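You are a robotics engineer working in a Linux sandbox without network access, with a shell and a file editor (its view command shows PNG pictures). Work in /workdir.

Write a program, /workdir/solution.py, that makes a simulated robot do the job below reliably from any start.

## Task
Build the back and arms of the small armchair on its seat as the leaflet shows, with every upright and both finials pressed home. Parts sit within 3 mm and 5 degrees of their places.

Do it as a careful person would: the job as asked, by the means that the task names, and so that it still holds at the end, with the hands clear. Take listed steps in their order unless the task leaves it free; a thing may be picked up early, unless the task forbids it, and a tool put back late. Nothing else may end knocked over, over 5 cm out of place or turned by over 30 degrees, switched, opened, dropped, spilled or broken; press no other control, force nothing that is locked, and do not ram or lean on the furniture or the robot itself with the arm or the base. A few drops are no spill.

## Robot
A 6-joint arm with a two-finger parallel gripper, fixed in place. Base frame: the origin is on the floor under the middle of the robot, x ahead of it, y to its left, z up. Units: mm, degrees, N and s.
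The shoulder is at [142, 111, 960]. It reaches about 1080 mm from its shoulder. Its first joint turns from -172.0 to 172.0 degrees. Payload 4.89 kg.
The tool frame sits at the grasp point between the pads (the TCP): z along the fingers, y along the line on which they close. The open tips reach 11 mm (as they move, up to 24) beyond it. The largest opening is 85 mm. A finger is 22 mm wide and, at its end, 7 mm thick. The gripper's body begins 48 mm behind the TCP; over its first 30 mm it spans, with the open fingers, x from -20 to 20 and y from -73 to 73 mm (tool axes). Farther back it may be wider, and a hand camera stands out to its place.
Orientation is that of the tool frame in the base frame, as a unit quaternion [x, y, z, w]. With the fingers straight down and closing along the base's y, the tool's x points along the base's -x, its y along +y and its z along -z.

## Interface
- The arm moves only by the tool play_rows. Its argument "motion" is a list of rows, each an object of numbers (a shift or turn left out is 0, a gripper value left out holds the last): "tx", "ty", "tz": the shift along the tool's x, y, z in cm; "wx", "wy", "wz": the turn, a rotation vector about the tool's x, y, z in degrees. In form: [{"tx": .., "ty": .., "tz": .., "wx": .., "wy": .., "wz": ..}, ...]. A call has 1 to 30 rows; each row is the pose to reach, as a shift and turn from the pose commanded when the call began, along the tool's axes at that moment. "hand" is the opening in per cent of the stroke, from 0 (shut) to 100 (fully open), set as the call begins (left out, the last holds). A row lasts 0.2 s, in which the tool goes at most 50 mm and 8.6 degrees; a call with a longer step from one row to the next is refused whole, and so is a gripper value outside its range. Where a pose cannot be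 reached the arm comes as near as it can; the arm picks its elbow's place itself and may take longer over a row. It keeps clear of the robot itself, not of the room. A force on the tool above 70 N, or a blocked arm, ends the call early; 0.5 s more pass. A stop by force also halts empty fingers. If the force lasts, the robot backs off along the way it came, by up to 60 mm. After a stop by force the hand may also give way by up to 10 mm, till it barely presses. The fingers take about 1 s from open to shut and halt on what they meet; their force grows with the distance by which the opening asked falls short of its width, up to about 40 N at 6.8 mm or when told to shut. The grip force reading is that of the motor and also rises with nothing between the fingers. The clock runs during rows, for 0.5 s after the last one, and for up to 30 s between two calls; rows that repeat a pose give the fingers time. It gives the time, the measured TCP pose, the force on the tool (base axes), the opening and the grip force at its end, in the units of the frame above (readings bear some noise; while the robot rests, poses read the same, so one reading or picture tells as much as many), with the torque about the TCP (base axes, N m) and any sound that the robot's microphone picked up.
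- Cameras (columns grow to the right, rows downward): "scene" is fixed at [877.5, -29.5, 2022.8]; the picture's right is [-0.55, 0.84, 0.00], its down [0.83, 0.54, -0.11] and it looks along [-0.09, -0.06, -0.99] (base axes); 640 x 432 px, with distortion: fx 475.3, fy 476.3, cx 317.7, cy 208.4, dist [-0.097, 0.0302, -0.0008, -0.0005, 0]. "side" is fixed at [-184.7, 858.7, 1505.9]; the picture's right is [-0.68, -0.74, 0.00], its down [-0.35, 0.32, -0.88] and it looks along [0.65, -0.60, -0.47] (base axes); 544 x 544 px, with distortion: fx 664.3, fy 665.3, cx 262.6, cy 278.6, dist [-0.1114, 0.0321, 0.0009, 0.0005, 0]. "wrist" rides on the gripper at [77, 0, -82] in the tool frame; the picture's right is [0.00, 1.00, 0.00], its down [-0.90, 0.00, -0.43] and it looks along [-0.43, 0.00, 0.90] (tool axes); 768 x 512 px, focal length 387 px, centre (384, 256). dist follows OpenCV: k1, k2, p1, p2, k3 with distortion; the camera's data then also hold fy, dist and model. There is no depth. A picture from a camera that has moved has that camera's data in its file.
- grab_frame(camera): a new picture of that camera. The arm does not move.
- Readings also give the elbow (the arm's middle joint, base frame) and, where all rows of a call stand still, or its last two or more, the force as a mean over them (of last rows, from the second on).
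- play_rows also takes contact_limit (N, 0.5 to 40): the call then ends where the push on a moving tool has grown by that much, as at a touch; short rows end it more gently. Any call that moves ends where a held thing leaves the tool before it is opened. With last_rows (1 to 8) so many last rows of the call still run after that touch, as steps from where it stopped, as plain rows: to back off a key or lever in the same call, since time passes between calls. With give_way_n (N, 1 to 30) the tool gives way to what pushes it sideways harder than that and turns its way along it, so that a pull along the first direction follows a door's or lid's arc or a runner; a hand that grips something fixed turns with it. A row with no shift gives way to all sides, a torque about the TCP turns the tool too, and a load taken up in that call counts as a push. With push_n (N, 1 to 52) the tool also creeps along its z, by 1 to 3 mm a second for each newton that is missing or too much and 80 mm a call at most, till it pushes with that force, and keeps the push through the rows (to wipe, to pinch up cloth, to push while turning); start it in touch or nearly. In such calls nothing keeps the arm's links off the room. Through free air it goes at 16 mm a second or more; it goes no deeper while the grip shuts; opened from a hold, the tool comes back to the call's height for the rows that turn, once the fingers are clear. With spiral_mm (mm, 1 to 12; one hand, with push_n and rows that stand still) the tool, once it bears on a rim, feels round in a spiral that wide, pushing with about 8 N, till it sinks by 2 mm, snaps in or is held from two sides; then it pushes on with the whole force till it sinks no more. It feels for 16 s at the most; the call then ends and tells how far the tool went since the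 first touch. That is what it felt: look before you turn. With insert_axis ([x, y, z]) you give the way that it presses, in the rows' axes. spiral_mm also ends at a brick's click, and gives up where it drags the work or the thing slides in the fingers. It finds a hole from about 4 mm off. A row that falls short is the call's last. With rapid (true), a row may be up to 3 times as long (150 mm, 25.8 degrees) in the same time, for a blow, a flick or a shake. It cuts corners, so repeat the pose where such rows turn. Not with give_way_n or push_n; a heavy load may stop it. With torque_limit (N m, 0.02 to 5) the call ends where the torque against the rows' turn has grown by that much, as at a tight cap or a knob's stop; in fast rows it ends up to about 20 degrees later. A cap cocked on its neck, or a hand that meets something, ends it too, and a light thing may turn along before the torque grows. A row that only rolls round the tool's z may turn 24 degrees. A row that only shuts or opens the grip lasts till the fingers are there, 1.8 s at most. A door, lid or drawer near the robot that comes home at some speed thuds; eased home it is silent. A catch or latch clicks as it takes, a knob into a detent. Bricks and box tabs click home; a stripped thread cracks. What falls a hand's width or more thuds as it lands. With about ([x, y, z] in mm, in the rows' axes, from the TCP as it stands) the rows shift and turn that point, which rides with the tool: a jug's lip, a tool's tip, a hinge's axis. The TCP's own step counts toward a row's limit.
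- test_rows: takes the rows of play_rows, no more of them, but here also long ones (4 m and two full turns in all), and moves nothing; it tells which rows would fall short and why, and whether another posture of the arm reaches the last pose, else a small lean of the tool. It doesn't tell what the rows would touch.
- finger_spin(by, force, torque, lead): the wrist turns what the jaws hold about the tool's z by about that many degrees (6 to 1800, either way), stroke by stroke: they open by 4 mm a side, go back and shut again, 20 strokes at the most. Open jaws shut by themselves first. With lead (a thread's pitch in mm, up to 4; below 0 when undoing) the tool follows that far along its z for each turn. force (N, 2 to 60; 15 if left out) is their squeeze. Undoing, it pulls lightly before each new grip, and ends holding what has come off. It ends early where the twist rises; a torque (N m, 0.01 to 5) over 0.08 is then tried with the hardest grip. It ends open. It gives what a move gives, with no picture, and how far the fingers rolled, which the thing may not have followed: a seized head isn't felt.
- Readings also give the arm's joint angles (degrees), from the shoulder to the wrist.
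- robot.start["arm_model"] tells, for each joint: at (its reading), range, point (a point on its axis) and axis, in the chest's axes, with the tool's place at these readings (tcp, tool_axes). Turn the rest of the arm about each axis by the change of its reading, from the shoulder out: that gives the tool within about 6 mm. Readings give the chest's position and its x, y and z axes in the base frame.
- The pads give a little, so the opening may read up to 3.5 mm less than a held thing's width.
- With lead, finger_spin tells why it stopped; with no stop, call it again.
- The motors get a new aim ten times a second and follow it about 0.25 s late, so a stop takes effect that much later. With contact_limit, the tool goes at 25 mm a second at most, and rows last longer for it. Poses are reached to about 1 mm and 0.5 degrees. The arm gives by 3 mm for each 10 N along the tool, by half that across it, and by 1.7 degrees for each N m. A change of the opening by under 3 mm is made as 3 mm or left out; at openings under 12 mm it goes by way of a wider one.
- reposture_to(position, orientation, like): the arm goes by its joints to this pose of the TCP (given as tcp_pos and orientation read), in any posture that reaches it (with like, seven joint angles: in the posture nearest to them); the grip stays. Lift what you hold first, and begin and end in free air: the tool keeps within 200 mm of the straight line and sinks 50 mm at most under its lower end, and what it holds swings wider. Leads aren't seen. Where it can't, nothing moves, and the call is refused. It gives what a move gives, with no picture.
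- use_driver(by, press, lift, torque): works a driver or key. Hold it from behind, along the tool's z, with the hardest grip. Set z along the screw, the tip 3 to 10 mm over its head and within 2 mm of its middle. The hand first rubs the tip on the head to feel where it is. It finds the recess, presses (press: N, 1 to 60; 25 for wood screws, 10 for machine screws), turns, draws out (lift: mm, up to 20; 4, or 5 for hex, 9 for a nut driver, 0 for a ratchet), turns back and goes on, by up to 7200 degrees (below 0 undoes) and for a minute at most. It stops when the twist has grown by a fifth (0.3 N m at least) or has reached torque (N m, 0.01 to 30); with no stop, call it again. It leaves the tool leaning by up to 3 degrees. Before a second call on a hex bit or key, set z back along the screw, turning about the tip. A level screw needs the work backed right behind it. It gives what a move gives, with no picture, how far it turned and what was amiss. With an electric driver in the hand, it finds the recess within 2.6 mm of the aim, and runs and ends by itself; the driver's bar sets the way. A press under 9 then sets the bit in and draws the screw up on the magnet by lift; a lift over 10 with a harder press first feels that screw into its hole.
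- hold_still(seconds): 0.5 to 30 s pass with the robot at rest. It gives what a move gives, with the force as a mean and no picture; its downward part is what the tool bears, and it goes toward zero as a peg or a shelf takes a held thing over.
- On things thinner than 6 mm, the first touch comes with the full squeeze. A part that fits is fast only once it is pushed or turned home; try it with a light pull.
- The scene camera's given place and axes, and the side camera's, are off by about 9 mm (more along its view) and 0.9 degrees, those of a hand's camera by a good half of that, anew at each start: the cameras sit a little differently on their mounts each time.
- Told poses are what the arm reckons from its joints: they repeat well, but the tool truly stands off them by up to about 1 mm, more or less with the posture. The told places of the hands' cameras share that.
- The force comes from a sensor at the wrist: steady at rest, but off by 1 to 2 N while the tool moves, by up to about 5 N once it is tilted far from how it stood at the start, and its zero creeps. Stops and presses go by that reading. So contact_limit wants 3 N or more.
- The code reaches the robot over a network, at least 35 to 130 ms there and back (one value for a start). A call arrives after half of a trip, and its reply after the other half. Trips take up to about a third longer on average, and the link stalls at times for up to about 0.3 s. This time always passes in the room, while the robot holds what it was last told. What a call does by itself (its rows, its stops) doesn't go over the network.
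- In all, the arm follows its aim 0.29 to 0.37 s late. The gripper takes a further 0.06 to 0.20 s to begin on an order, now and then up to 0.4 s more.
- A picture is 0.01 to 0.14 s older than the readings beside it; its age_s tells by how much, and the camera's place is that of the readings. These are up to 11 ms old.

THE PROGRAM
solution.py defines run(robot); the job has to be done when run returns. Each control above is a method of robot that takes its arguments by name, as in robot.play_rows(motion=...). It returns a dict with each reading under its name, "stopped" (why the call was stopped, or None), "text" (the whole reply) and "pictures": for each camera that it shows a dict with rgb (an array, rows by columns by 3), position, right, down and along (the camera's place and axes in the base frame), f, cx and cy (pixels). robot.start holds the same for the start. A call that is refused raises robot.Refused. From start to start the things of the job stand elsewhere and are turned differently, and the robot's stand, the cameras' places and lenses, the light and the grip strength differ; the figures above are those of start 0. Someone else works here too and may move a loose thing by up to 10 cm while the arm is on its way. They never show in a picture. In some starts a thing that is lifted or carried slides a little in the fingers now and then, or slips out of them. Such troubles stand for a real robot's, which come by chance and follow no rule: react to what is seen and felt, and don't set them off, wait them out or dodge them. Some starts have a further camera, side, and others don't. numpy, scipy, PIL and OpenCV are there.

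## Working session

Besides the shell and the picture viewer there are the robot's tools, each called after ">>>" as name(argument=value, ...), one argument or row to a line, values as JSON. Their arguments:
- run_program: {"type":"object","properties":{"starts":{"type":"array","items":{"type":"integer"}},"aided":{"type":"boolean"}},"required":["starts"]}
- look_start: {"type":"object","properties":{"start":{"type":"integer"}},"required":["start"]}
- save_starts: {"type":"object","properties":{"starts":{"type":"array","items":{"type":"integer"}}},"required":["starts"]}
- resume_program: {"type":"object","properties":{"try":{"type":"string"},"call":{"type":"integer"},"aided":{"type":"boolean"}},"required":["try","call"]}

Start 0 reads:
time: 0.0
tcp_pos: [585.3, -225.7, 1023.8]
orientation: [0.001, 1.0, 0.0, 0.0]
contact_force: [0.0, 0.0, 0.0]
moment: [0.0, 0.0, 0.0]
finger_gap: 85.0
finger_force: 0.0
joint angles: [-36.8, 10.9, 0.0, 95.7, 106.6, 90.0, -36.8]
elbow: [127.9, -41.8, 1377.0]
chest position: [-0.1, 0.0, 959.8]
chest axes: [[1.0, -0.0002, 0.0], [0.0002, 1.0, 0.0], [0.0, 0.0, 1.0]]
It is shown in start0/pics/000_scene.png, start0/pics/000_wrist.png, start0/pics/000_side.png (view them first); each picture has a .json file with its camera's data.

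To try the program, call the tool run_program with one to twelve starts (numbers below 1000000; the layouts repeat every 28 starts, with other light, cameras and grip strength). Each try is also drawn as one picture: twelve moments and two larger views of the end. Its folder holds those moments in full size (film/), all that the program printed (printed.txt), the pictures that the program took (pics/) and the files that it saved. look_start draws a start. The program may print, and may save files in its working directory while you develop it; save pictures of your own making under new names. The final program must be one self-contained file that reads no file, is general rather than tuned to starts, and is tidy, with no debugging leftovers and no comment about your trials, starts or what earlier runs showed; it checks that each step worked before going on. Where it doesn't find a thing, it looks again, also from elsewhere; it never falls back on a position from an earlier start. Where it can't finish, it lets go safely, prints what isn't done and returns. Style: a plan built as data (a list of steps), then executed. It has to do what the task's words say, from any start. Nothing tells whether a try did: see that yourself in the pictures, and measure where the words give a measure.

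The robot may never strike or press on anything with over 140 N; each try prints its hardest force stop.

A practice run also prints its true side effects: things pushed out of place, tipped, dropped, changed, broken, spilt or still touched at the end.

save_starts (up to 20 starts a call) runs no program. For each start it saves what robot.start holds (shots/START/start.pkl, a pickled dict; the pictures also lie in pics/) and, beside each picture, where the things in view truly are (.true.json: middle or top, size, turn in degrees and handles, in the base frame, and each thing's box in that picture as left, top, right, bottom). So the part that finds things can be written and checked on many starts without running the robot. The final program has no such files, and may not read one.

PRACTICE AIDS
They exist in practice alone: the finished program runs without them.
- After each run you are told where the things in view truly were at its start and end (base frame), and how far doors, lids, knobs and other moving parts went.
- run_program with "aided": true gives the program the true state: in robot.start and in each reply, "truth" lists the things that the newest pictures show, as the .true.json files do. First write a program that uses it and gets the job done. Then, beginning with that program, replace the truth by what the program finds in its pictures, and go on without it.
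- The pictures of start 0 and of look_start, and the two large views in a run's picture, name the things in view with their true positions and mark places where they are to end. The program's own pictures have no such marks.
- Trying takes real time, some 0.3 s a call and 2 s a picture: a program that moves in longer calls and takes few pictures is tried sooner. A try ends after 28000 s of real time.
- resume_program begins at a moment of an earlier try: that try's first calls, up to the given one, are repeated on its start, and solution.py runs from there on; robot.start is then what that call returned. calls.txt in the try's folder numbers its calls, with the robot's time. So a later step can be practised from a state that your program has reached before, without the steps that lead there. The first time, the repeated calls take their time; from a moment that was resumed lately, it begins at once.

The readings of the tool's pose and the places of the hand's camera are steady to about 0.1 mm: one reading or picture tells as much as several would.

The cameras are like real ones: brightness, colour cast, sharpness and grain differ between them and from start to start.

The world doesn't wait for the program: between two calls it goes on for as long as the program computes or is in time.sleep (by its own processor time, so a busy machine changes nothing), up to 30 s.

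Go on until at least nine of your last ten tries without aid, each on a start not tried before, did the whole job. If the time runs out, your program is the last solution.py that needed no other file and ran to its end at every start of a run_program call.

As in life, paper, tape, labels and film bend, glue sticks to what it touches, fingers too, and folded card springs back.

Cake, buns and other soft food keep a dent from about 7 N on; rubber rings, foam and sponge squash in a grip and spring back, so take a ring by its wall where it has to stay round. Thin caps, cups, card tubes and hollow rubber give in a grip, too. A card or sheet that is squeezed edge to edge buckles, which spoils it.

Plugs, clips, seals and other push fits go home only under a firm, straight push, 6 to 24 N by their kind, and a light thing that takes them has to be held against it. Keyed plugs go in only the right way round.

```bash
cd /workdir; ls -laR . | head -60; for f in start0/pics/*.json; do echo $f; cat $f; echo; done; nproc; free -g; python3 -c "import cv2, scipy, numpy; print(cv2.__version__, scipy.__version__, numpy.__version__)"; python3 --version
```

```text
.:
total 16
drwxr-xr-x  4 agent agent 4096 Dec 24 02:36 .
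drwxr-xr-x 22 root  root  4096 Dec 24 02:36 ..
drwxr-xr-x  2 agent agent 4096 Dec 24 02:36 pics
drwxr-xr-x  3 agent agent 4096 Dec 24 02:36 start0

./pics:
total 8
drwxr-xr-x 2 agent agent 4096 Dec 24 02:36 .
drwxr-xr-x 4 agent agent 4096 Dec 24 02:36 ..

./start0:
total 12
drwxr-xr-x 3 agent agent 4096 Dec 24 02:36 .
drwxr-xr-x 4 agent agent 4096 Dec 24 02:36 ..
drwxr-xr-x 2 agent agent 4096 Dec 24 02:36 pics

./start0/pics:
total 1248
drwxr-xr-x 2 agent agent   4096 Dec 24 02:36 .
drwxr-xr-x 3 agent agent   4096 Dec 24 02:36 ..
-rw-r--r-- 1 agent agent    275 Jan  1  1970 000_scene.json
-rw-r--r-- 1 agent agent 377910 Jan  1  1970 000_scene.png
-rw-r--r-- 1 agent agent    275 Jan  1  1970 000_side.json
-rw-r--r-- 1 agent agent 446402 Jan  1  1970 000_side.png
-rw-r--r-- 1 agent agent    195 Jan  1  1970 000_wrist.json
-rw-r--r-- 1 agent agent 428175 Jan  1  1970 000_wrist.png
start0/pics/000_scene.json
{"position": [877.5, -29.5, 2022.8], "right": [-0.5452, 0.8383, 0.0], "down": [0.8331, 0.5418, -0.1111], "along": [-0.0932, -0.0606, -0.9938], "f": 475.3, "cx": 317.7, "cy": 208.4, "fy": 476.3, "dist": [-0.097, 0.0302, -0.0008, -0.0005, 0], "model": "radial", "age_s": 0.024}
start0/pics/000_side.json
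{"position": [-184.7, 858.7, 1505.9], "right": [-0.675, -0.7378, 0.0], "down": [-0.3468, 0.3173, -0.8826], "along": [0.6512, -0.5958, -0.4701], "f": 664.3, "cx": 262.6, "cy": 278.6, "fy": 665.3, "dist": [-0.1114, 0.0321, 0.0009, 0.0005, 0], "model": "radial", "age_s": 0.043}
start0/pics/000_wrist.json
{"position": [508.9, -225.3, 1105.2], "right": [0.0019, 1.0, -0.0027], "down": [0.9026, -0.0005, 0.4307], "along": [0.4307, -0.0032, -0.9026], "f": 387.0, "cx": 384.0, "cy": 256.0, "age_s": 0.04}
2
               total        used        free      shared  buff/cache   available
Mem:               3           0           3           0           0           3
Swap:              0           0           0
4.12.0 1.16.1 2.3.5
Python 3.13.15
```

View /workdir/start0/pics/000_scene.png

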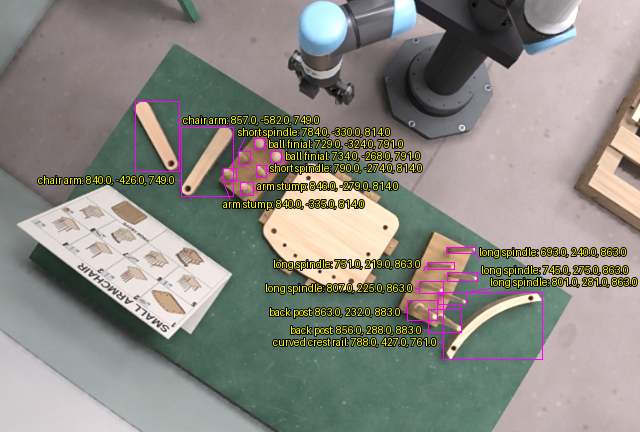

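View /workdir/start0/pics/000_wrist.png

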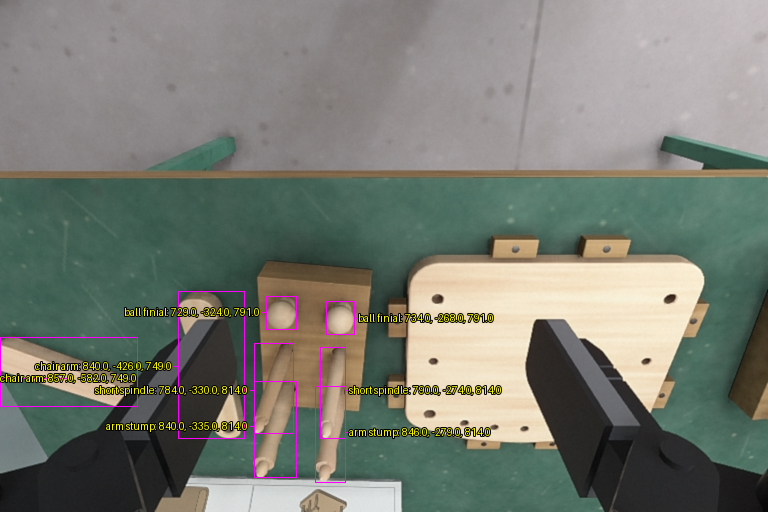

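View /workdir/start0/pics/000_side.png

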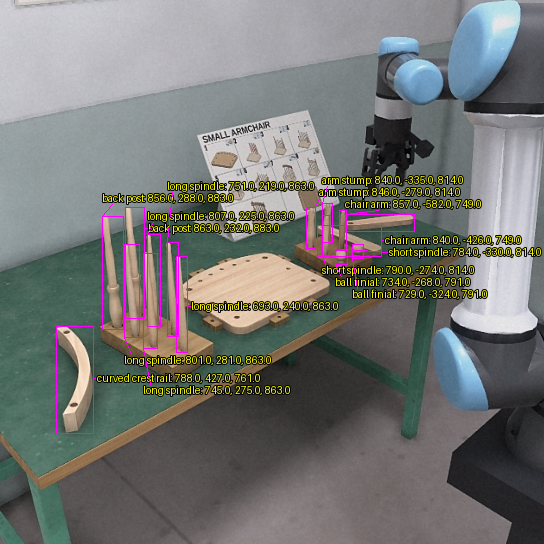

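>>> save_starts(
  starts=[0,1,2,3,4,5,6,7,8,9,10,11,12,13],
)

```text
shots/0: start.pkl, pics/000_scene.true.json, pics/000_wrist.true.json, pics/000_side.true.json
shots/1: start.pkl, pics/000_scene.true.json, pics/000_wrist.true.json, pics/000_side.true.json
shots/2: start.pkl, pics/000_scene.true.json, pics/000_wrist.true.json, pics/000_side.true.json
shots/3: start.pkl, pics/000_scene.true.json, pics/000_wrist.true.json, pics/000_side.true.json
shots/4: start.pkl, pics/000_scene.true.json, pics/000_wrist.true.json, pics/000_side.true.json
shots/5: start.pkl, pics/000_scene.true.json, pics/000_wrist.true.json, pics/000_side.true.json
shots/6: start.pkl, pics/000_scene.true.json, pics/000_wrist.true.json, pics/000_side.true.json
shots/7: start.pkl, pics/000_scene.true.json, pics/000_wrist.true.json, pics/000_side.true.json
shots/8: start.pkl, pics/000_scene.true.json, pics/000_wrist.true.json, pics/000_side.true.json
shots/9: start.pkl, pics/000_scene.true.json, pics/000_wrist.true.json, pics/000_side.true.json
shots/10: start.pkl, pics/000_scene.true.json, pics/000_wrist.true.json, pics/000_side.true.json
shots/11: start.pkl, pics/000_scene.true.json, pics/000_wrist.true.json, pics/000_side.true.json
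shots/12: start.pkl, pics/000_scene.true.json, pics/000_wrist.true.json, pics/000_side.true.json
shots/13: start.pkl, pics/000_scene.true.json, pics/000_wrist.true.json, pics/000_side.true.json
```

```bash
cd /workdir; ls -R shots | head -40; cat shots/0/pics/*scene*.true.json
```

```text
shots:
0
1
10
11
12
13
2
3
4
5
6
7
8
9

shots/0:
pics
start.pkl

shots/0/pics:
000_scene.json
000_scene.png
000_scene.true.json
000_side.json
000_side.png
000_side.true.json
000_wrist.json
000_wrist.png
000_wrist.true.json

shots/1:
pics
start.pkl

shots/1/pics:
000_scene.json
000_scene.png
000_scene.true.json
000_side.json
{"time_s": 0.0, "things": [{"name": "chair arm", "centre": [840.0, -426.0, 749.0], "size": [41.0, 212.0, 18.0], "yaw": -90.0, "tilt": 0, "foot_top_z": [740.0, 758.0], "box": [181, 127, 233, 196]}, {"name": "chair arm", "centre": [857.0, -582.0, 749.0], "size": [41.0, 212.0, 18.0], "yaw": -28.0, "tilt": 0, "foot_top_z": [740.0, 758.0], "box": [135, 101, 179, 171]}, {"name": "curved crest rail", "centre": [788.0, 427.0, 761.0], "size": [284.0, 57.0, 42.0], "yaw": 154.0, "tilt": 0, "foot_top_z": [740.0, 782.0], "box": [443, 292, 542, 359]}, {"name": "back post", "centre": [856.0, 288.0, 883.0], "size": [26.0, 26.0, 271.0], "yaw": -83.0, "tilt": 0, "foot_top_z": [748.0, 1019.0], "box": [428, 309, 461, 332]}, {"name": "back post", "centre": [863.0, 232.0, 883.0], "size": [26.0, 26.0, 271.0], "yaw": -83.0, "tilt": 0, "foot_top_z": [748.0, 1019.0], "box": [407, 300, 437, 320]}, {"name": "long spindle", "centre": [801.0, 281.0, 863.0], "size": [15.0, 15.0, 230.0], "yaw": -83.0, "tilt": 0, "foot_top_z": [748.0, 978.0], "box": [438, 292, 466, 304]}, {"name": "long spindle", "centre": [807.0, 225.0, 863.0], "size": [15.0, 15.0, 230.0], "yaw": -83.0, "tilt": 0, "foot_top_z": [748.0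, 978.0], "box": [419, 281, 443, 293]}, {"name": "long spindle", "centre": [745.0, 275.0, 863.0], "size": [15.0, 15.0, 230.0], "yaw": -83.0, "tilt": 0, "foot_top_z": [748.0, 978.0], "box": [447, 272, 477, 281]}, {"name": "long spindle", "centre": [751.0, 219.0, 863.0], "size": [15.0, 15.0, 230.0], "yaw": -83.0, "tilt": 0, "foot_top_z": [748.0, 978.0], "box": [427, 262, 454, 269]}, {"name": "long spindle", "centre": [693.0, 240.0, 863.0], "size": [15.0, 15.0, 230.0], "yaw": -83.0, "tilt": 0, "foot_top_z": [748.0, 978.0], "box": [446, 247, 475, 253]}, {"name": "arm stump", "centre": [846.0, -279.0, 814.0], "size": [22.0, 22.0, 132.0], "yaw": -96.0, "tilt": 0, "foot_top_z": [748.0, 880.0], "box": [240, 182, 253, 195]}, {"name": "arm stump", "centre": [840.0, -335.0, 814.0], "size": [22.0, 22.0, 132.0], "yaw": -96.0, "tilt": 0, "foot_top_z": [748.0, 880.0], "box": [223, 168, 236, 181]}, {"name": "short spindle", "centre": [790.0, -274.0, 814.0], "size": [15.0, 15.0, 132.0], "yaw": -96.0, "tilt": 0, "foot_top_z": [748.0, 880.0], "box": [256, 165, 266, 177]}, {"name": "short spindle", "centre": [784.0, -330.0, 814.0], "size": [15.0, 15.0, 132.0], "yaw": -96.0, "tilt": 0, "foot_top_z": [748.0, 880.0], "box": [238, 151, 250, 164]}, {"name": "ball finial", "centre": [734.0, -268.0, 791.0], "size": [27.0, 27.0, 30.0], "yaw": -96.0, "tilt": 0, "foot_top_z": [776.0, 806.0], "box": [270, 151, 281, 162]}, {"name": "ball finial", "centre": [729.0, -324.0, 791.0], "size": [27.0, 27.0, 30.0], "yaw": -96.0, "tilt": 0, "foot_top_z": [776.0, 806.0], "box": [254, 138, 264, 149]}]}
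```

>>> save_starts(
  starts=[14,15,16,17,18,19,20,21,22,23,24,25,26,27],
)

```text
shots/14: start.pkl, pics/000_scene.true.json, pics/000_wrist.true.json, pics/000_side.true.json
shots/15: start.pkl, pics/000_scene.true.json, pics/000_wrist.true.json, pics/000_side.true.json
shots/16: start.pkl, pics/000_scene.true.json, pics/000_wrist.true.json, pics/000_side.true.json
shots/17: start.pkl, pics/000_scene.true.json, pics/000_wrist.true.json, pics/000_side.true.json
shots/18: start.pkl, pics/000_scene.true.json, pics/000_wrist.true.json, pics/000_side.true.json
shots/19: start.pkl, pics/000_scene.true.json, pics/000_wrist.true.json, pics/000_side.true.json
shots/20: start.pkl, pics/000_scene.true.json, pics/000_wrist.true.json, pics/000_side.true.json
shots/21: start.pkl, pics/000_scene.true.json, pics/000_wrist.true.json, pics/000_side.true.json
shots/22: start.pkl, pics/000_scene.true.json, pics/000_wrist.true.json, pics/000_side.true.json
shots/23: start.pkl, pics/000_scene.true.json, pics/000_wrist.true.json, pics/000_side.true.json
shots/24: start.pkl, pics/000_scene.true.json, pics/000_wrist.true.json, pics/000_side.true.json
shots/25: start.pkl, pics/000_scene.true.json, pics/000_wrist.true.json, pics/000_side.true.json
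shots/26: start.pkl, pics/000_scene.true.json, pics/000_wrist.true.json, pics/000_side.true.json
shots/27: start.pkl, pics/000_scene.true.json, pics/000_wrist.true.json, pics/000_side.true.json
```

```bash
cd /workdir; python3 -c "
import pickle
d=pickle.load(open('shots/0/start.pkl','rb'))
for k,v in d.items():
    if k=='pictures':
        for c,p in v.items(): print(c,{a:(b.shape if hasattr(b,'shape') and a=='rgb' else b) for a,b in p.items()})
    else: print(k,repr(v))
"
python3 -c "
import cv2,numpy as np
ims=[cv2.imread(f'shots/{i}/pics/000_scene.png') for i in range(12)]
print([i.shape for i in ims])
ims=[cv2.resize(i,(640,432)) for i in ims]
cv2.imwrite('pics/m.png',np.vstack([np.hstack(ims[r*3:r*3+3]) for r in range(4)]))
"
```

```text
stopped None
text 'time: 0.0\ntcp_pos: [585.3, -225.7, 1023.8]\norientation: [0.001, 1.0, 0.0, 0.0]\ncontact_force: [0.0, 0.0, 0.0]\nmoment: [0.0, 0.0, 0.0]\nfinger_gap: 85.0\nfinger_force: 0.0\njoint angles: [-36.8, 10.9, 0.0, 95.7, 106.6, 90.0, -36.8]\nelbow: [127.9, -41.8, 1377.0]\nchest position: [-0.1, 0.0, 959.8]\nchest axes: [[1.0, -0.0002, 0.0], [0.0002, 1.0, 0.0], [0.0, 0.0, 1.0]]'
time 0.0
tcp_pos [585.3, -225.7, 1023.8]
orientation [0.001, 1.0, 0.0, 0.0]
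contact_force [0.0, 0.0, 0.0]
moment [0.0, 0.0, 0.0]
finger_gap 85.0
finger_force 0.0
joint angles [-36.8, 10.9, 0.0, 95.7, 106.6, 90.0, -36.8]
elbow [127.9, -41.8, 1377.0]
chest position [-0.1, 0.0, 959.8]
chest axes [[1.0, -0.0002, 0.0], [0.0002, 1.0, 0.0], [0.0, 0.0, 1.0]]
scene {'position': array([ 877.5,  -29.5, 2022.8]), 'right': array([-0.5452,  0.8383,  0.    ]), 'down': array([ 0.8331,  0.5418, -0.1111]), 'along': array([-0.0932, -0.0606, -0.9938]), 'f': 475.3, 'cx': 317.7, 'cy': 208.4, 'fy': 476.3, 'dist': array([-0.097 ,  0.0302, -0.0008, -0.0005,  0.    ]), 'model': 'radial', 'age_s': 0.024, 'rgb': (432, 640, 3)}
wrist {'position': array([ 508.9, -225.3, 1105.2]), 'right': array([ 0.0019,  1.    , -0.0027]), 'down': array([ 9.026e-01, -5.000e-04,  4.307e-01]), 'along': array([ 0.4307, -0.0032, -0.9026]), 'f': 387.0, 'cx': 384.0, 'cy': 256.0, 'age_s': 0.04, 'rgb': (512, 768, 3)}
side {'position': array([-184.7,  858.7, 1505.9]), 'right': array([-0.675 , -0.7378,  0.    ]), 'down': array([-0.3468,  0.3173, -0.8826]), 'along': array([ 0.6512, -0.5958, -0.4701]), 'f': 664.3, 'cx': 262.6, 'cy': 278.6, 'fy': 665.3, 'dist': array([-0.1114,  0.0321,  0.0009,  0.0005,  0.    ]), 'model': 'radial', 'age_s': 0.043, 'rgb': (544, 544, 3)}
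arm_model {'at': [-36.79, 10.87, 0.0, 95.69, 106.57, 90.01, -36.75], 'range': [[-170.0, 170.0], [-95.0, 112.0], [0.0, 0.0], [2.0, 164.0], [-66.0, 273.0], [-170.0, 170.0], [-175.0, 175.0]], 'point': [[60.0, 0.0, 0.0], [142.6, 110.5, 0.0], [142.6, 110.5, 0.0], [128.4, -42.4, 417.4], [429.3, -267.4, 305.6], [505.4, -165.7, 305.6], [585.5, -225.6, 205.7]], 'axis': [[0.0, 0.0, 1.0], [0.5989, 0.8008, 0.0], [0.0, 0.0, 0.0], [0.5989, 0.8008, 0.0], [-0.5989, -0.8008, 0.0], [-0.8008, 0.5989, -0.0002], [0.0001, -0.0002, -1.0]], 'slides': [False, False, False, False, False, False, False], 'tcp': [585.5, -225.7, 63.6], 'tool_axes': [[-1.0, 0.0007, -0.0001], [0.0007, 1.0, -0.0002], [0.0001, -0.0002, -1.0]]}
[(432, 640, 3), (432, 640, 3), (432, 640, 3), (432, 640, 3), (432, 640, 3), (432, 640, 3), (432, 640, 3), (432, 640, 3), (432, 640, 3), (432, 640, 3), (432, 640, 3), (432, 640, 3)]
```

View /workdir/pics/m.png

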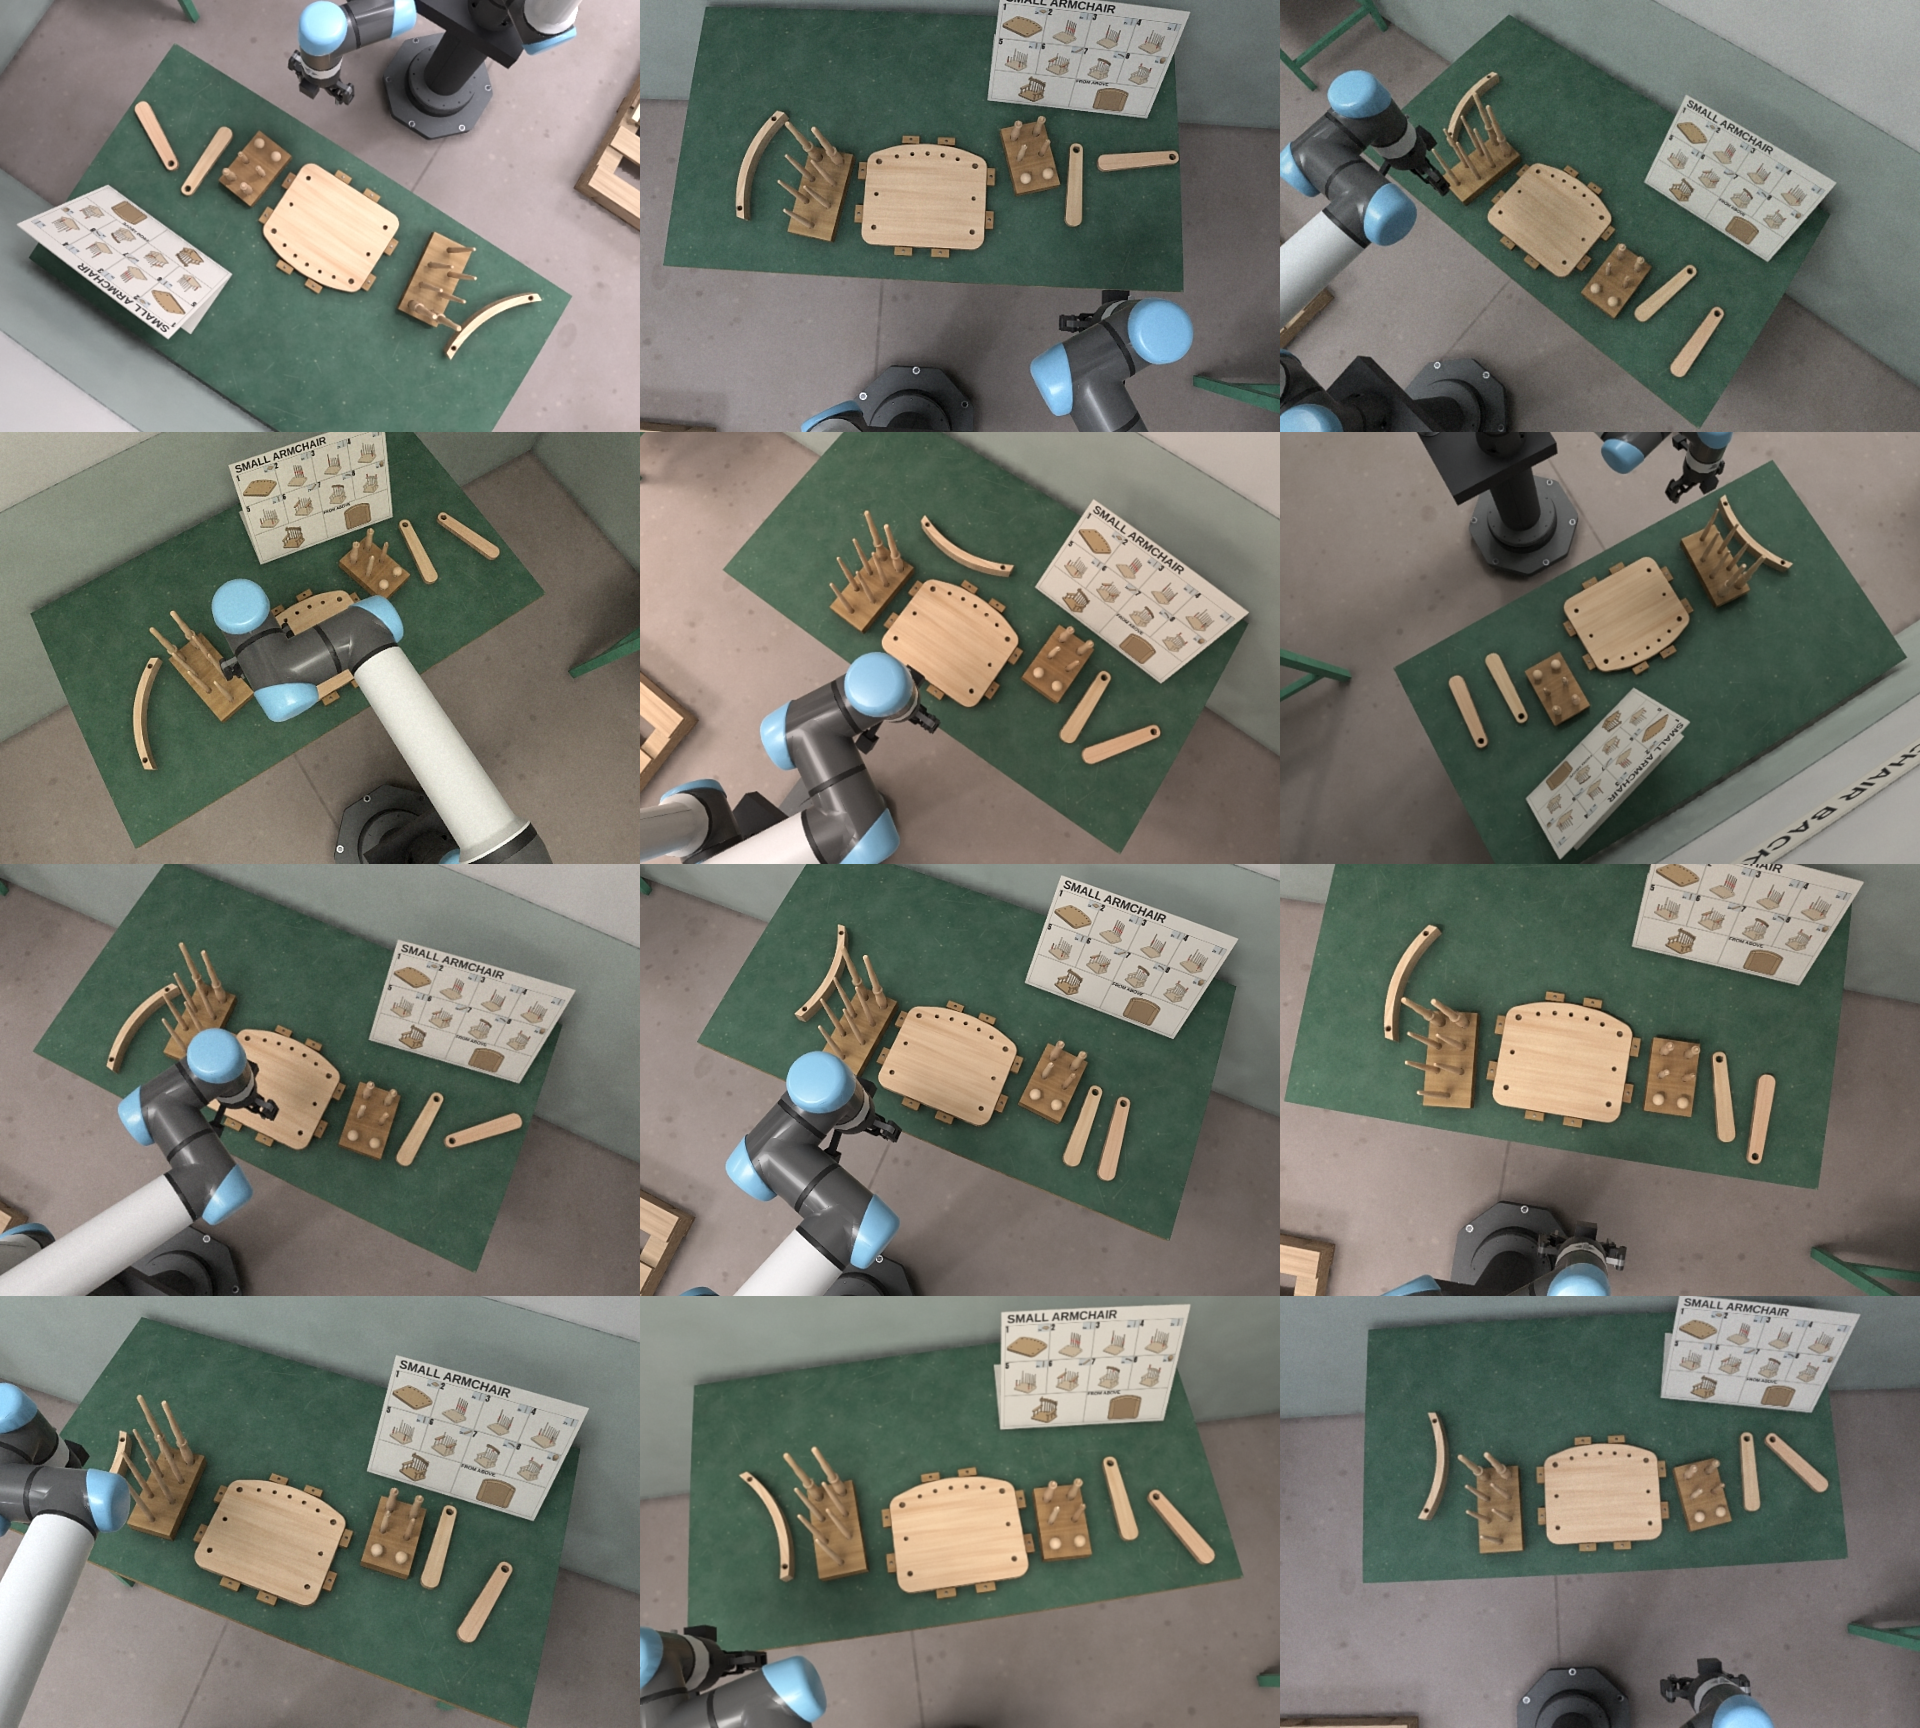

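```bash
cd /workdir; python3 -c "
import cv2,numpy as np
ims=[cv2.imread(f'shots/{i}/pics/000_scene.png') for i in range(12,28)]
ims=[cv2.resize(i,(480,324),interpolation=cv2.INTER_AREA) for i in ims]
cv2.imwrite('pics/m.png',np.vstack([np.hstack(ims[r*4:r*4+4]) for r in range(4)]))
"
python3 -c "
import json,pickle
for i in range(28):
    d=pickle.load(open(f'shots/{i}/start.pkl','rb'))
    t=json.load(open(f'shots/{i}/pics/000_scene.true.json'))['things']
    print(i,d['tcp_pos'],d['orientation'],d['chest position'],d['joint angles'],list(d['pictures']))
    seen={}
    for x in t: seen.setdefault(x['name'],[]).append(x)
    print('   ',' | '.join(f\"{n[-6:]}x{len(v)} {v[0]['size']} \"+' '.join(f\"{[int(c) for c in x['centre']]}@{x['yaw']:.0f}\" for x in (v if n=='chair arm' else v[:1])) for n,v in seen.items() if n in ('chair arm','curved crest rail','back post','arm stump')))
"
```

```text
0 [585.3, -225.7, 1023.8] [0.001, 1.0, 0.0, 0.0] [-0.1, 0.0, 959.8] [-36.8, 10.9, 0.0, 95.7, 106.6, 90.0, -36.8] ['scene', 'wrist', 'side']
    ir armx2 [41.0, 212.0, 18.0] [840, -426, 749]@-90 [857, -582, 749]@-28 | t railx1 [284.0, 57.0, 42.0] [788, 427, 761]@154 | k postx2 [26.0, 26.0, 271.0] [856, 288, 883]@-83 |  stumpx2 [22.0, 22.0, 132.0] [846, -279, 814]@-96
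1 [433.1, -382.2, 1107.5] [0.0, 1.0, 0.0, 0.0] [0.0, 0.1, 960.1] [-60.3, 3.5, 0.0, 91.5, 95.1, 90.0, -60.3] ['scene', 'wrist', 'side']
    ir armx2 [41.0, 212.0, 18.0] [766, -422, 749]@-92 [838, -585, 749]@-172 | t railx1 [284.0, 57.0, 42.0] [778, 379, 761]@-14 | k postx2 [26.0, 26.0, 271.0] [796, 220, 883]@-99 |  stumpx2 [22.0, 22.0, 132.0] [872, -264, 814]@-75
2 [593.1, 135.9, 1109.7] [0.002, 1.0, 0.0, 0.0] [-0.1, 0.0, 960.1] [0.2, 5.8, 0.0, 88.8, 94.5, 90.0, 0.4] ['scene', 'wrist', 'side']
    ir armx2 [41.0, 212.0, 18.0] [787, -388, 749]@-102 [734, -526, 749]@-91 | t railx1 [284.0, 57.0, 42.0] [888, 450, 761]@14 | k postx2 [26.0, 26.0, 271.0] [838, 279, 883]@-98 |  stumpx2 [22.0, 22.0, 132.0] [785, -234, 814]@-89
3 [612.0, 111.1, 1086.3] [0.0, 1.0, 0.0, 0.0] [-0.2, -0.2, 960.1] [-2.4, 7.9, 0.0, 89.8, 97.7, 90.0, -2.3] ['scene', 'wrist', 'side']
    ir armx2 [41.0, 212.0, 18.0] [762, -448, 749]@-101 [726, -608, 749]@-71 | t railx1 [284.0, 57.0, 42.0] [739, 421, 761]@-29 | k postx2 [26.0, 26.0, 271.0] [814, 276, 883]@-79 |  stumpx2 [22.0, 22.0, 132.0] [820, -261, 814]@-76
4 [551.3, -100.0, 1094.7] [0.0, 1.0, 0.0, 0.0] [0.0, 0.0, 960.0] [-27.0, -0.8, 0.0, 97.8, 97.0, 90.0, -27.0] ['scene', 'wrist', 'side']
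    ir armx2 [41.0, 212.0, 18.0] [819, -433, 749]@-90 [791, -559, 749]@-126 | t railx1 [284.0, 57.0, 42.0] [986, 67, 761]@93 | k postx2 [26.0, 26.0, 271.0] [841, 229, 883]@-92 |  stumpx2 [22.0, 22.0, 132.0] [924, -286, 814]@-92
5 [573.1, 292.5, 1039.5] [0.0, 1.0, 0.0, 0.0] [0.0, -0.0, 960.0] [16.6, 12.8, 0.0, 90.9, 103.7, 90.0, 16.6] ['scene', 'wrist', 'side']
    ir armx2 [41.0, 212.0, 18.0] [724, -345, 749]@-92 [728, -467, 749]@-95 | t railx1 [284.0, 57.0, 42.0] [693, 484, 761]@-169 | k postx2 [26.0, 26.0, 271.0] [801, 364, 883]@-95 |  stumpx2 [22.0, 22.0, 132.0] [853, -197, 814]@-90
6 [593.8, -126.5, 1043.5] [0.0, 1.0, 0.0, 0.0] [-0.0, 0.1, 959.8] [-27.4, 7.0, 0.0, 97.2, 104.2, 90.0, -27.4] ['scene', 'wrist', 'side']
    ir armx2 [41.0, 212.0, 18.0] [777, -490, 749]@-96 [841, -641, 749]@42 | t railx1 [284.0, 57.0, 42.0] [705, 303, 761]@-6 | k postx2 [26.0, 26.0, 271.0] [858, 185, 883]@-86 |  stumpx2 [22.0, 22.0, 132.0] [789, -330, 814]@-84
7 [560.2, -0.9, 1057.4] [0.001, 1.0, 0.0, 0.0] [-0.0, -0.0, 960.2] [-15.6, 0.0, 0.0, 102.7, 102.6, 90.0, -15.6] ['scene', 'wrist', 'side']
    ir armx2 [41.0, 212.0, 18.0] [791, -418, 749]@-90 [791, -499, 749]@-86 | t railx1 [284.0, 57.0, 42.0] [916, 348, 761]@-176 | k postx2 [26.0, 26.0, 271.0] [885, 219, 883]@-92 |  stumpx2 [22.0, 22.0, 132.0] [918, -288, 814]@-95
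8 [383.7, -202.4, 1043.9] [0.0, 1.0, 0.0, 0.0] [-0.1, 0.0, 960.0] [-52.6, -17.3, 0.0, 119.0, 101.8, 90.0, -52.6] ['scene', 'wrist', 'side']
    ir armx2 [41.0, 212.0, 18.0] [693, -483, 749]@-76 [656, -581, 749]@89 | t railx1 [284.0, 57.0, 42.0] [840, 297, 761]@-10 | k postx2 [26.0, 26.0, 271.0] [755, 194, 883]@-84 |  stumpx2 [22.0, 22.0, 132.0] [773, -325, 814]@-89
9 [557.4, 270.7, 1052.6] [0.001, 1.0, 0.0, 0.0] [-0.2, -0.1, 960.1] [14.9, 9.2, 0.0, 93.3, 102.5, 90.0, 15.0] ['scene', 'wrist', 'side']
    ir armx2 [41.0, 212.0, 18.0] [834, -371, 749]@-89 [744, -503, 749]@-105 | t railx1 [284.0, 57.0, 42.0] [693, 440, 761]@-179 | k postx2 [26.0, 26.0, 271.0] [813, 316, 883]@-85 |  stumpx2 [22.0, 22.0, 132.0] [869, -233, 814]@-88
10 [455.9, 249.4, 1076.4] [0.0, 1.0, 0.0, 0.001] [0.1, 0.1, 959.9] [15.6, -5.2, 0.0, 104.8, 99.6, 90.0, 15.5] ['scene', 'wrist', 'side']
    ir armx2 [41.0, 212.0, 18.0] [743, -547, 749]@-88 [652, -676, 749]@-63 | t railx1 [284.0, 57.0, 42.0] [800, 282, 761]@-161 | k postx2 [26.0, 26.0, 271.0] [842, 162, 883]@-86 |  stumpx2 [22.0, 22.0, 132.0] [758, -368, 814]@-93
11 [415.3, -300.5, 1114.5] [0.0, 1.0, 0.0, 0.0] [-0.0, -0.2, 959.9] [-57.0, -6.1, 0.0, 100.0, 93.8, 90.0, -57.0] ['scene', 'wrist', 'side']
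    ir armx2 [41.0, 212.0, 18.0] [857, -545, 749]@-91 [876, -677, 749]@-47 | t railx1 [284.0, 57.0, 42.0] [910, 290, 761]@175 | k postx2 [26.0, 26.0, 271.0] [870, 149, 883]@-88 |  stumpx2 [22.0, 22.0, 132.0] [849, -372, 814]@-79
12 [484.6, -66.3, 1044.6] [-0.001, 1.0, 0.0, 0.0] [-0.1, 0.2, 960.0] [-27.0, -9.8, 0.0, 113.4, 103.6, 90.0, -27.1] ['scene', 'wrist', 'side']
    ir armx2 [41.0, 212.0, 18.0] [786, -463, 749]@-90 [789, -562, 749]@-105 | t railx1 [284.0, 57.0, 42.0] [921, 393, 761]@167 | k postx2 [26.0, 26.0, 271.0] [811, 211, 883]@-89 |  stumpx2 [22.0, 22.0, 132.0] [823, -330, 814]@-87
13 [484.8, -372.5, 1056.8] [0.0, 1.0, 0.0, 0.0] [0.2, -0.0, 960.1] [-55.0, 8.8, 0.0, 93.2, 102.0, 90.0, -55.0] ['scene', 'wrist', 'side']
    ir armx2 [41.0, 212.0, 18.0] [828, -344, 749]@-92 [861, -470, 749]@-70 | t railx1 [284.0, 57.0, 42.0] [756, 474, 761]@-172 | k postx2 [26.0, 26.0, 271.0] [893, 356, 883]@-87 |  stumpx2 [22.0, 22.0, 132.0] [885, -201, 814]@-83
14 [517.1, -160.9, 1096.3] [0.001, 1.0, 0.001, 0.0] [0.0, 0.1, 960.1] [-35.5, -3.2, 0.0, 99.9, 96.7, 89.9, -35.4] ['scene', 'wrist', 'side']
    ir armx2 [41.0, 212.0, 18.0] [745, -457, 749]@-92 [802, -543, 749]@-84 | t railx1 [284.0, 57.0, 42.0] [797, 378, 761]@180 | k postx2 [26.0, 26.0, 271.0] [906, 158, 883]@-123 |  stumpx2 [22.0, 22.0, 132.0] [767, -320, 814]@-84
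15 [563.3, -36.3, 1119.6] [0.001, 1.0, 0.0, 0.001] [-0.2, -0.0, 960.0] [-19.5, -0.7, 0.0, 94.1, 93.5, 89.9, -19.5] ['scene', 'wrist', 'side']
    ir armx2 [41.0, 212.0, 18.0] [832, -348, 749]@-84 [762, -456, 749]@-103 | t railx1 [284.0, 57.0, 42.0] [790, 433, 761]@4 | k postx2 [26.0, 26.0, 271.0] [947, 283, 883]@-86 |  stumpx2 [22.0, 22.0, 132.0] [786, -218, 814]@-92
16 [559.1, 46.0, 1122.1] [0.0, 1.0, 0.0, 0.001] [0.2, -0.0, 960.1] [-10.3, -1.2, 0.0, 94.3, 93.1, 90.0, -10.3] ['scene', 'wrist', 'side']
    ir armx2 [41.0, 212.0, 18.0] [866, -533, 749]@-88 [747, -677, 749]@-39 | t railx1 [284.0, 57.0, 42.0] [814, 292, 761]@-176 | k postx2 [26.0, 26.0, 271.0] [899, 128, 883]@-94 |  stumpx2 [22.0, 22.0, 132.0] [813, -352, 814]@-70
17 [369.4, -477.9, 1104.8] [0.0, 1.0, 0.0, 0.0] [0.2, 0.0, 960.2] [-70.7, 8.5, 0.0, 86.4, 94.9, 90.0, -70.7] ['scene', 'wrist', 'side']
    ir armx2 [41.0, 212.0, 18.0] [709, -456, 749]@-90 [790, -599, 749]@-84 | t railx1 [284.0, 57.0, 42.0] [848, 401, 761]@47 | k postx2 [26.0, 26.0, 271.0] [902, 196, 883]@-88 |  stumpx2 [22.0, 22.0, 132.0] [853, -326, 814]@-88
18 [611.4, -6.1, 1111.0] [0.0, 1.0, 0.0, 0.0] [0.0, -0.0, 960.0] [-14.7, 6.0, 0.0, 88.3, 94.3, 90.0, -14.7] ['scene', 'wrist', 'side']
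    ir armx2 [41.0, 212.0, 18.0] [785, -386, 749]@-90 [747, -522, 749]@98 | t railx1 [284.0, 57.0, 42.0] [693, 465, 761]@157 | k postx2 [26.0, 26.0, 271.0] [773, 287, 883]@-86 |  stumpx2 [22.0, 22.0, 132.0] [733, -229, 814]@-89
19 [372.4, 349.8, 1078.9] [0.0, 1.0, 0.0, 0.0] [-0.0, -0.1, 960.0] [31.6, -5.1, 0.0, 104.2, 99.1, 90.0, 31.7] ['scene', 'wrist', 'side']
    ir armx2 [41.0, 212.0, 18.0] [816, -372, 749]@-92 [930, -464, 749]@-91 | t railx1 [284.0, 57.0, 42.0] [808, 427, 761]@-170 | k postx2 [26.0, 26.0, 271.0] [884, 295, 883]@-88 |  stumpx2 [22.0, 22.0, 132.0] [800, -245, 814]@-96
20 [598.3, -89.4, 1119.3] [-0.001, 1.0, -0.001, -0.001] [0.1, 0.1, 960.0] [-23.6, 5.1, 0.0, 88.1, 93.2, 90.1, -23.7] ['scene', 'wrist', 'side']
    ir armx2 [41.0, 212.0, 18.0] [711, -374, 749]@-91 [651, -531, 749]@-14 | t railx1 [284.0, 57.0, 42.0] [659, 469, 761]@27 | k postx2 [26.0, 26.0, 271.0] [748, 279, 883]@-87 |  stumpx2 [22.0, 22.0, 132.0] [771, -216, 814]@-78
21 [626.8, -134.9, 1074.5] [0.0, 1.0, 0.0, 0.0] [-0.0, 0.2, 960.0] [-26.7, 10.8, 0.0, 88.1, 98.9, 90.0, -26.6] ['scene', 'wrist', 'side']
    ir armx2 [41.0, 212.0, 18.0] [777, -458, 749]@-90 [884, -642, 749]@89 | t railx1 [284.0, 57.0, 42.0] [888, 337, 761]@-149 | k postx2 [26.0, 26.0, 271.0] [951, 191, 883]@-91 |  stumpx2 [22.0, 22.0, 132.0] [873, -319, 814]@-84
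22 [330.8, -382.6, 1051.3] [0.0, 1.0, 0.0, -0.001] [-0.1, -0.0, 960.1] [-71.3, -4.3, 0.0, 107.6, 103.3, 90.1, -71.3] ['scene', 'wrist', 'side']
    ir armx2 [41.0, 212.0, 18.0] [873, -450, 749]@-94 [825, -574, 749]@111 | t railx1 [284.0, 57.0, 42.0] [923, 296, 761]@-167 | k postx2 [26.0, 26.0, 271.0] [867, 187, 883]@-89 |  stumpx2 [22.0, 22.0, 132.0] [918, -310, 814]@-84
23 [603.8, 174.3, 1033.7] [0.0, 1.0, 0.0, 0.0] [0.1, -0.0, 960.1] [4.2, 10.4, 0.0, 94.8, 105.2, 90.0, 4.2] ['scene', 'wrist', 'side']
    ir armx2 [41.0, 212.0, 18.0] [771, -449, 749]@-86 [691, -575, 749]@111 | t railx1 [284.0, 57.0, 42.0] [809, 388, 761]@-14 | k postx2 [26.0, 26.0, 271.0] [728, 232, 883]@-91 |  stumpx2 [22.0, 22.0, 132.0] [785, -277, 814]@-89
24 [388.5, -389.0, 1082.9] [0.0, 1.0, -0.001, 0.0] [-0.1, 0.2, 960.0] [-65.1, 0.5, 0.0, 98.4, 98.9, 90.0, -65.1] ['scene', 'wrist', 'side']
    ir armx2 [41.0, 212.0, 18.0] [607, -531, 749]@-76 [687, -671, 749]@107 | t railx1 [284.0, 57.0, 42.0] [773, 284, 761]@167 | k postx2 [26.0, 26.0, 271.0] [805, 119, 883]@-93 |  stumpx2 [22.0, 22.0, 132.0] [803, -360, 814]@-83
25 [560.3, -15.9, 1041.9] [0.001, 1.0, 0.0, 0.0] [0.1, -0.2, 960.0] [-17.3, 0.5, 0.0, 104.5, 105.0, 90.0, -17.2] ['scene', 'wrist', 'side']
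    ir armx2 [41.0, 212.0, 18.0] [790, -316, 749]@-86 [765, -472, 749]@-20 | t railx1 [284.0, 57.0, 42.0] [719, 470, 761]@-11 | k postx2 [26.0, 26.0, 271.0] [810, 346, 883]@-89 |  stumpx2 [22.0, 22.0, 132.0] [784, -177, 814]@-89
26 [430.4, -290.3, 1106.6] [0.0, 1.0, 0.0, 0.0] [0.1, -0.0, 960.0] [-54.7, -5.3, 0.0, 100.3, 95.0, 90.0, -54.7] ['scene', 'wrist', 'side']
    ir armx2 [41.0, 212.0, 18.0] [782, -461, 749]@-89 [746, -609, 749]@38 | t railx1 [284.0, 57.0, 42.0] [776, 351, 761]@156 | k postx2 [26.0, 26.0, 271.0] [854, 170, 883]@-91 |  stumpx2 [22.0, 22.0, 132.0] [899, -329, 814]@-92
27 [470.8, -274.3, 1078.9] [0.0, 1.0, 0.0, 0.0] [-0.1, -0.0, 960.1] [-49.5, -1.5, 0.0, 100.9, 99.4, 90.0, -49.5] ['scene', 'wrist', 'side']
    ir armx2 [41.0, 212.0, 18.0] [791, -320, 749]@-98 [746, -444, 749]@-76 | t railx1 [284.0, 57.0, 42.0] [742, 455, 761]@173 | k postx2 [26.0, 26.0, 271.0] [738, 349, 883]@-77 |  stumpx2 [22.0, 22.0, 132.0] [844, -182, 814]@-93
```

View /workdir/pics/m.png

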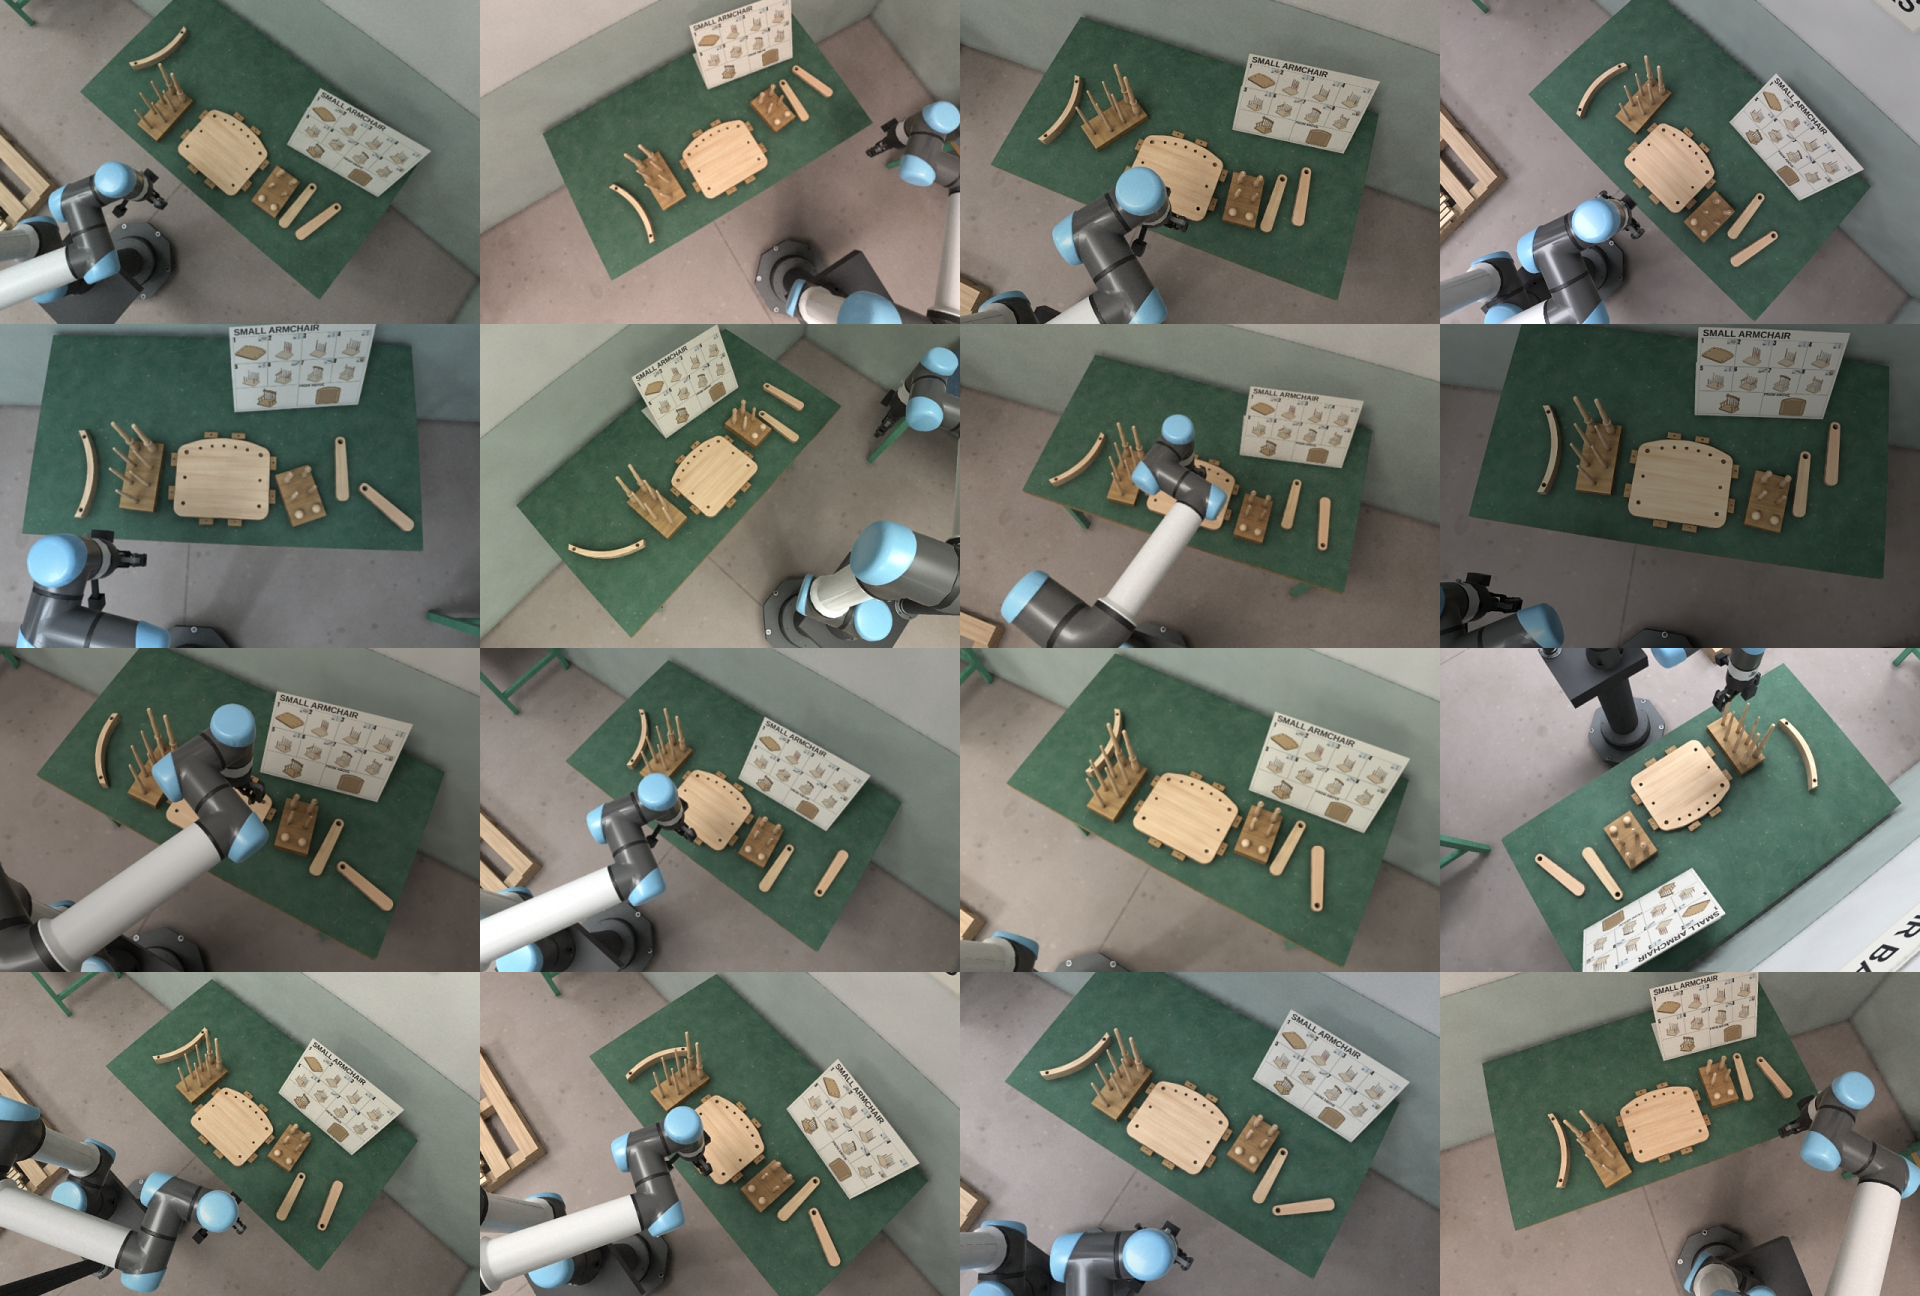

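>>> look_start(
  start=1,
)

```text
time: 0.0
tcp_pos: [433.1, -382.2, 1107.5]
orientation: [0.0, 1.0, 0.0, 0.0]
contact_force: [0.0, 0.0, 0.0]
moment: [0.0, 0.0, 0.0]
finger_gap: 85.2
finger_force: 0.0
joint angles: [-60.3, 3.5, 0.0, 91.5, 95.1, 90.0, -60.3]
elbow: [79.1, -19.1, 1384.0]
chest position: [0.0, 0.1, 960.1]
chest axes: [[1.0, 0.0, 0.0], [0.0, 1.0, 0.0], [0.0, 0.0, 1.0]]
pictures: runs/003_start1/pics/000_scene.png, runs/003_start1/pics/000_wrist.png, runs/003_start1/pics/000_side.png
```

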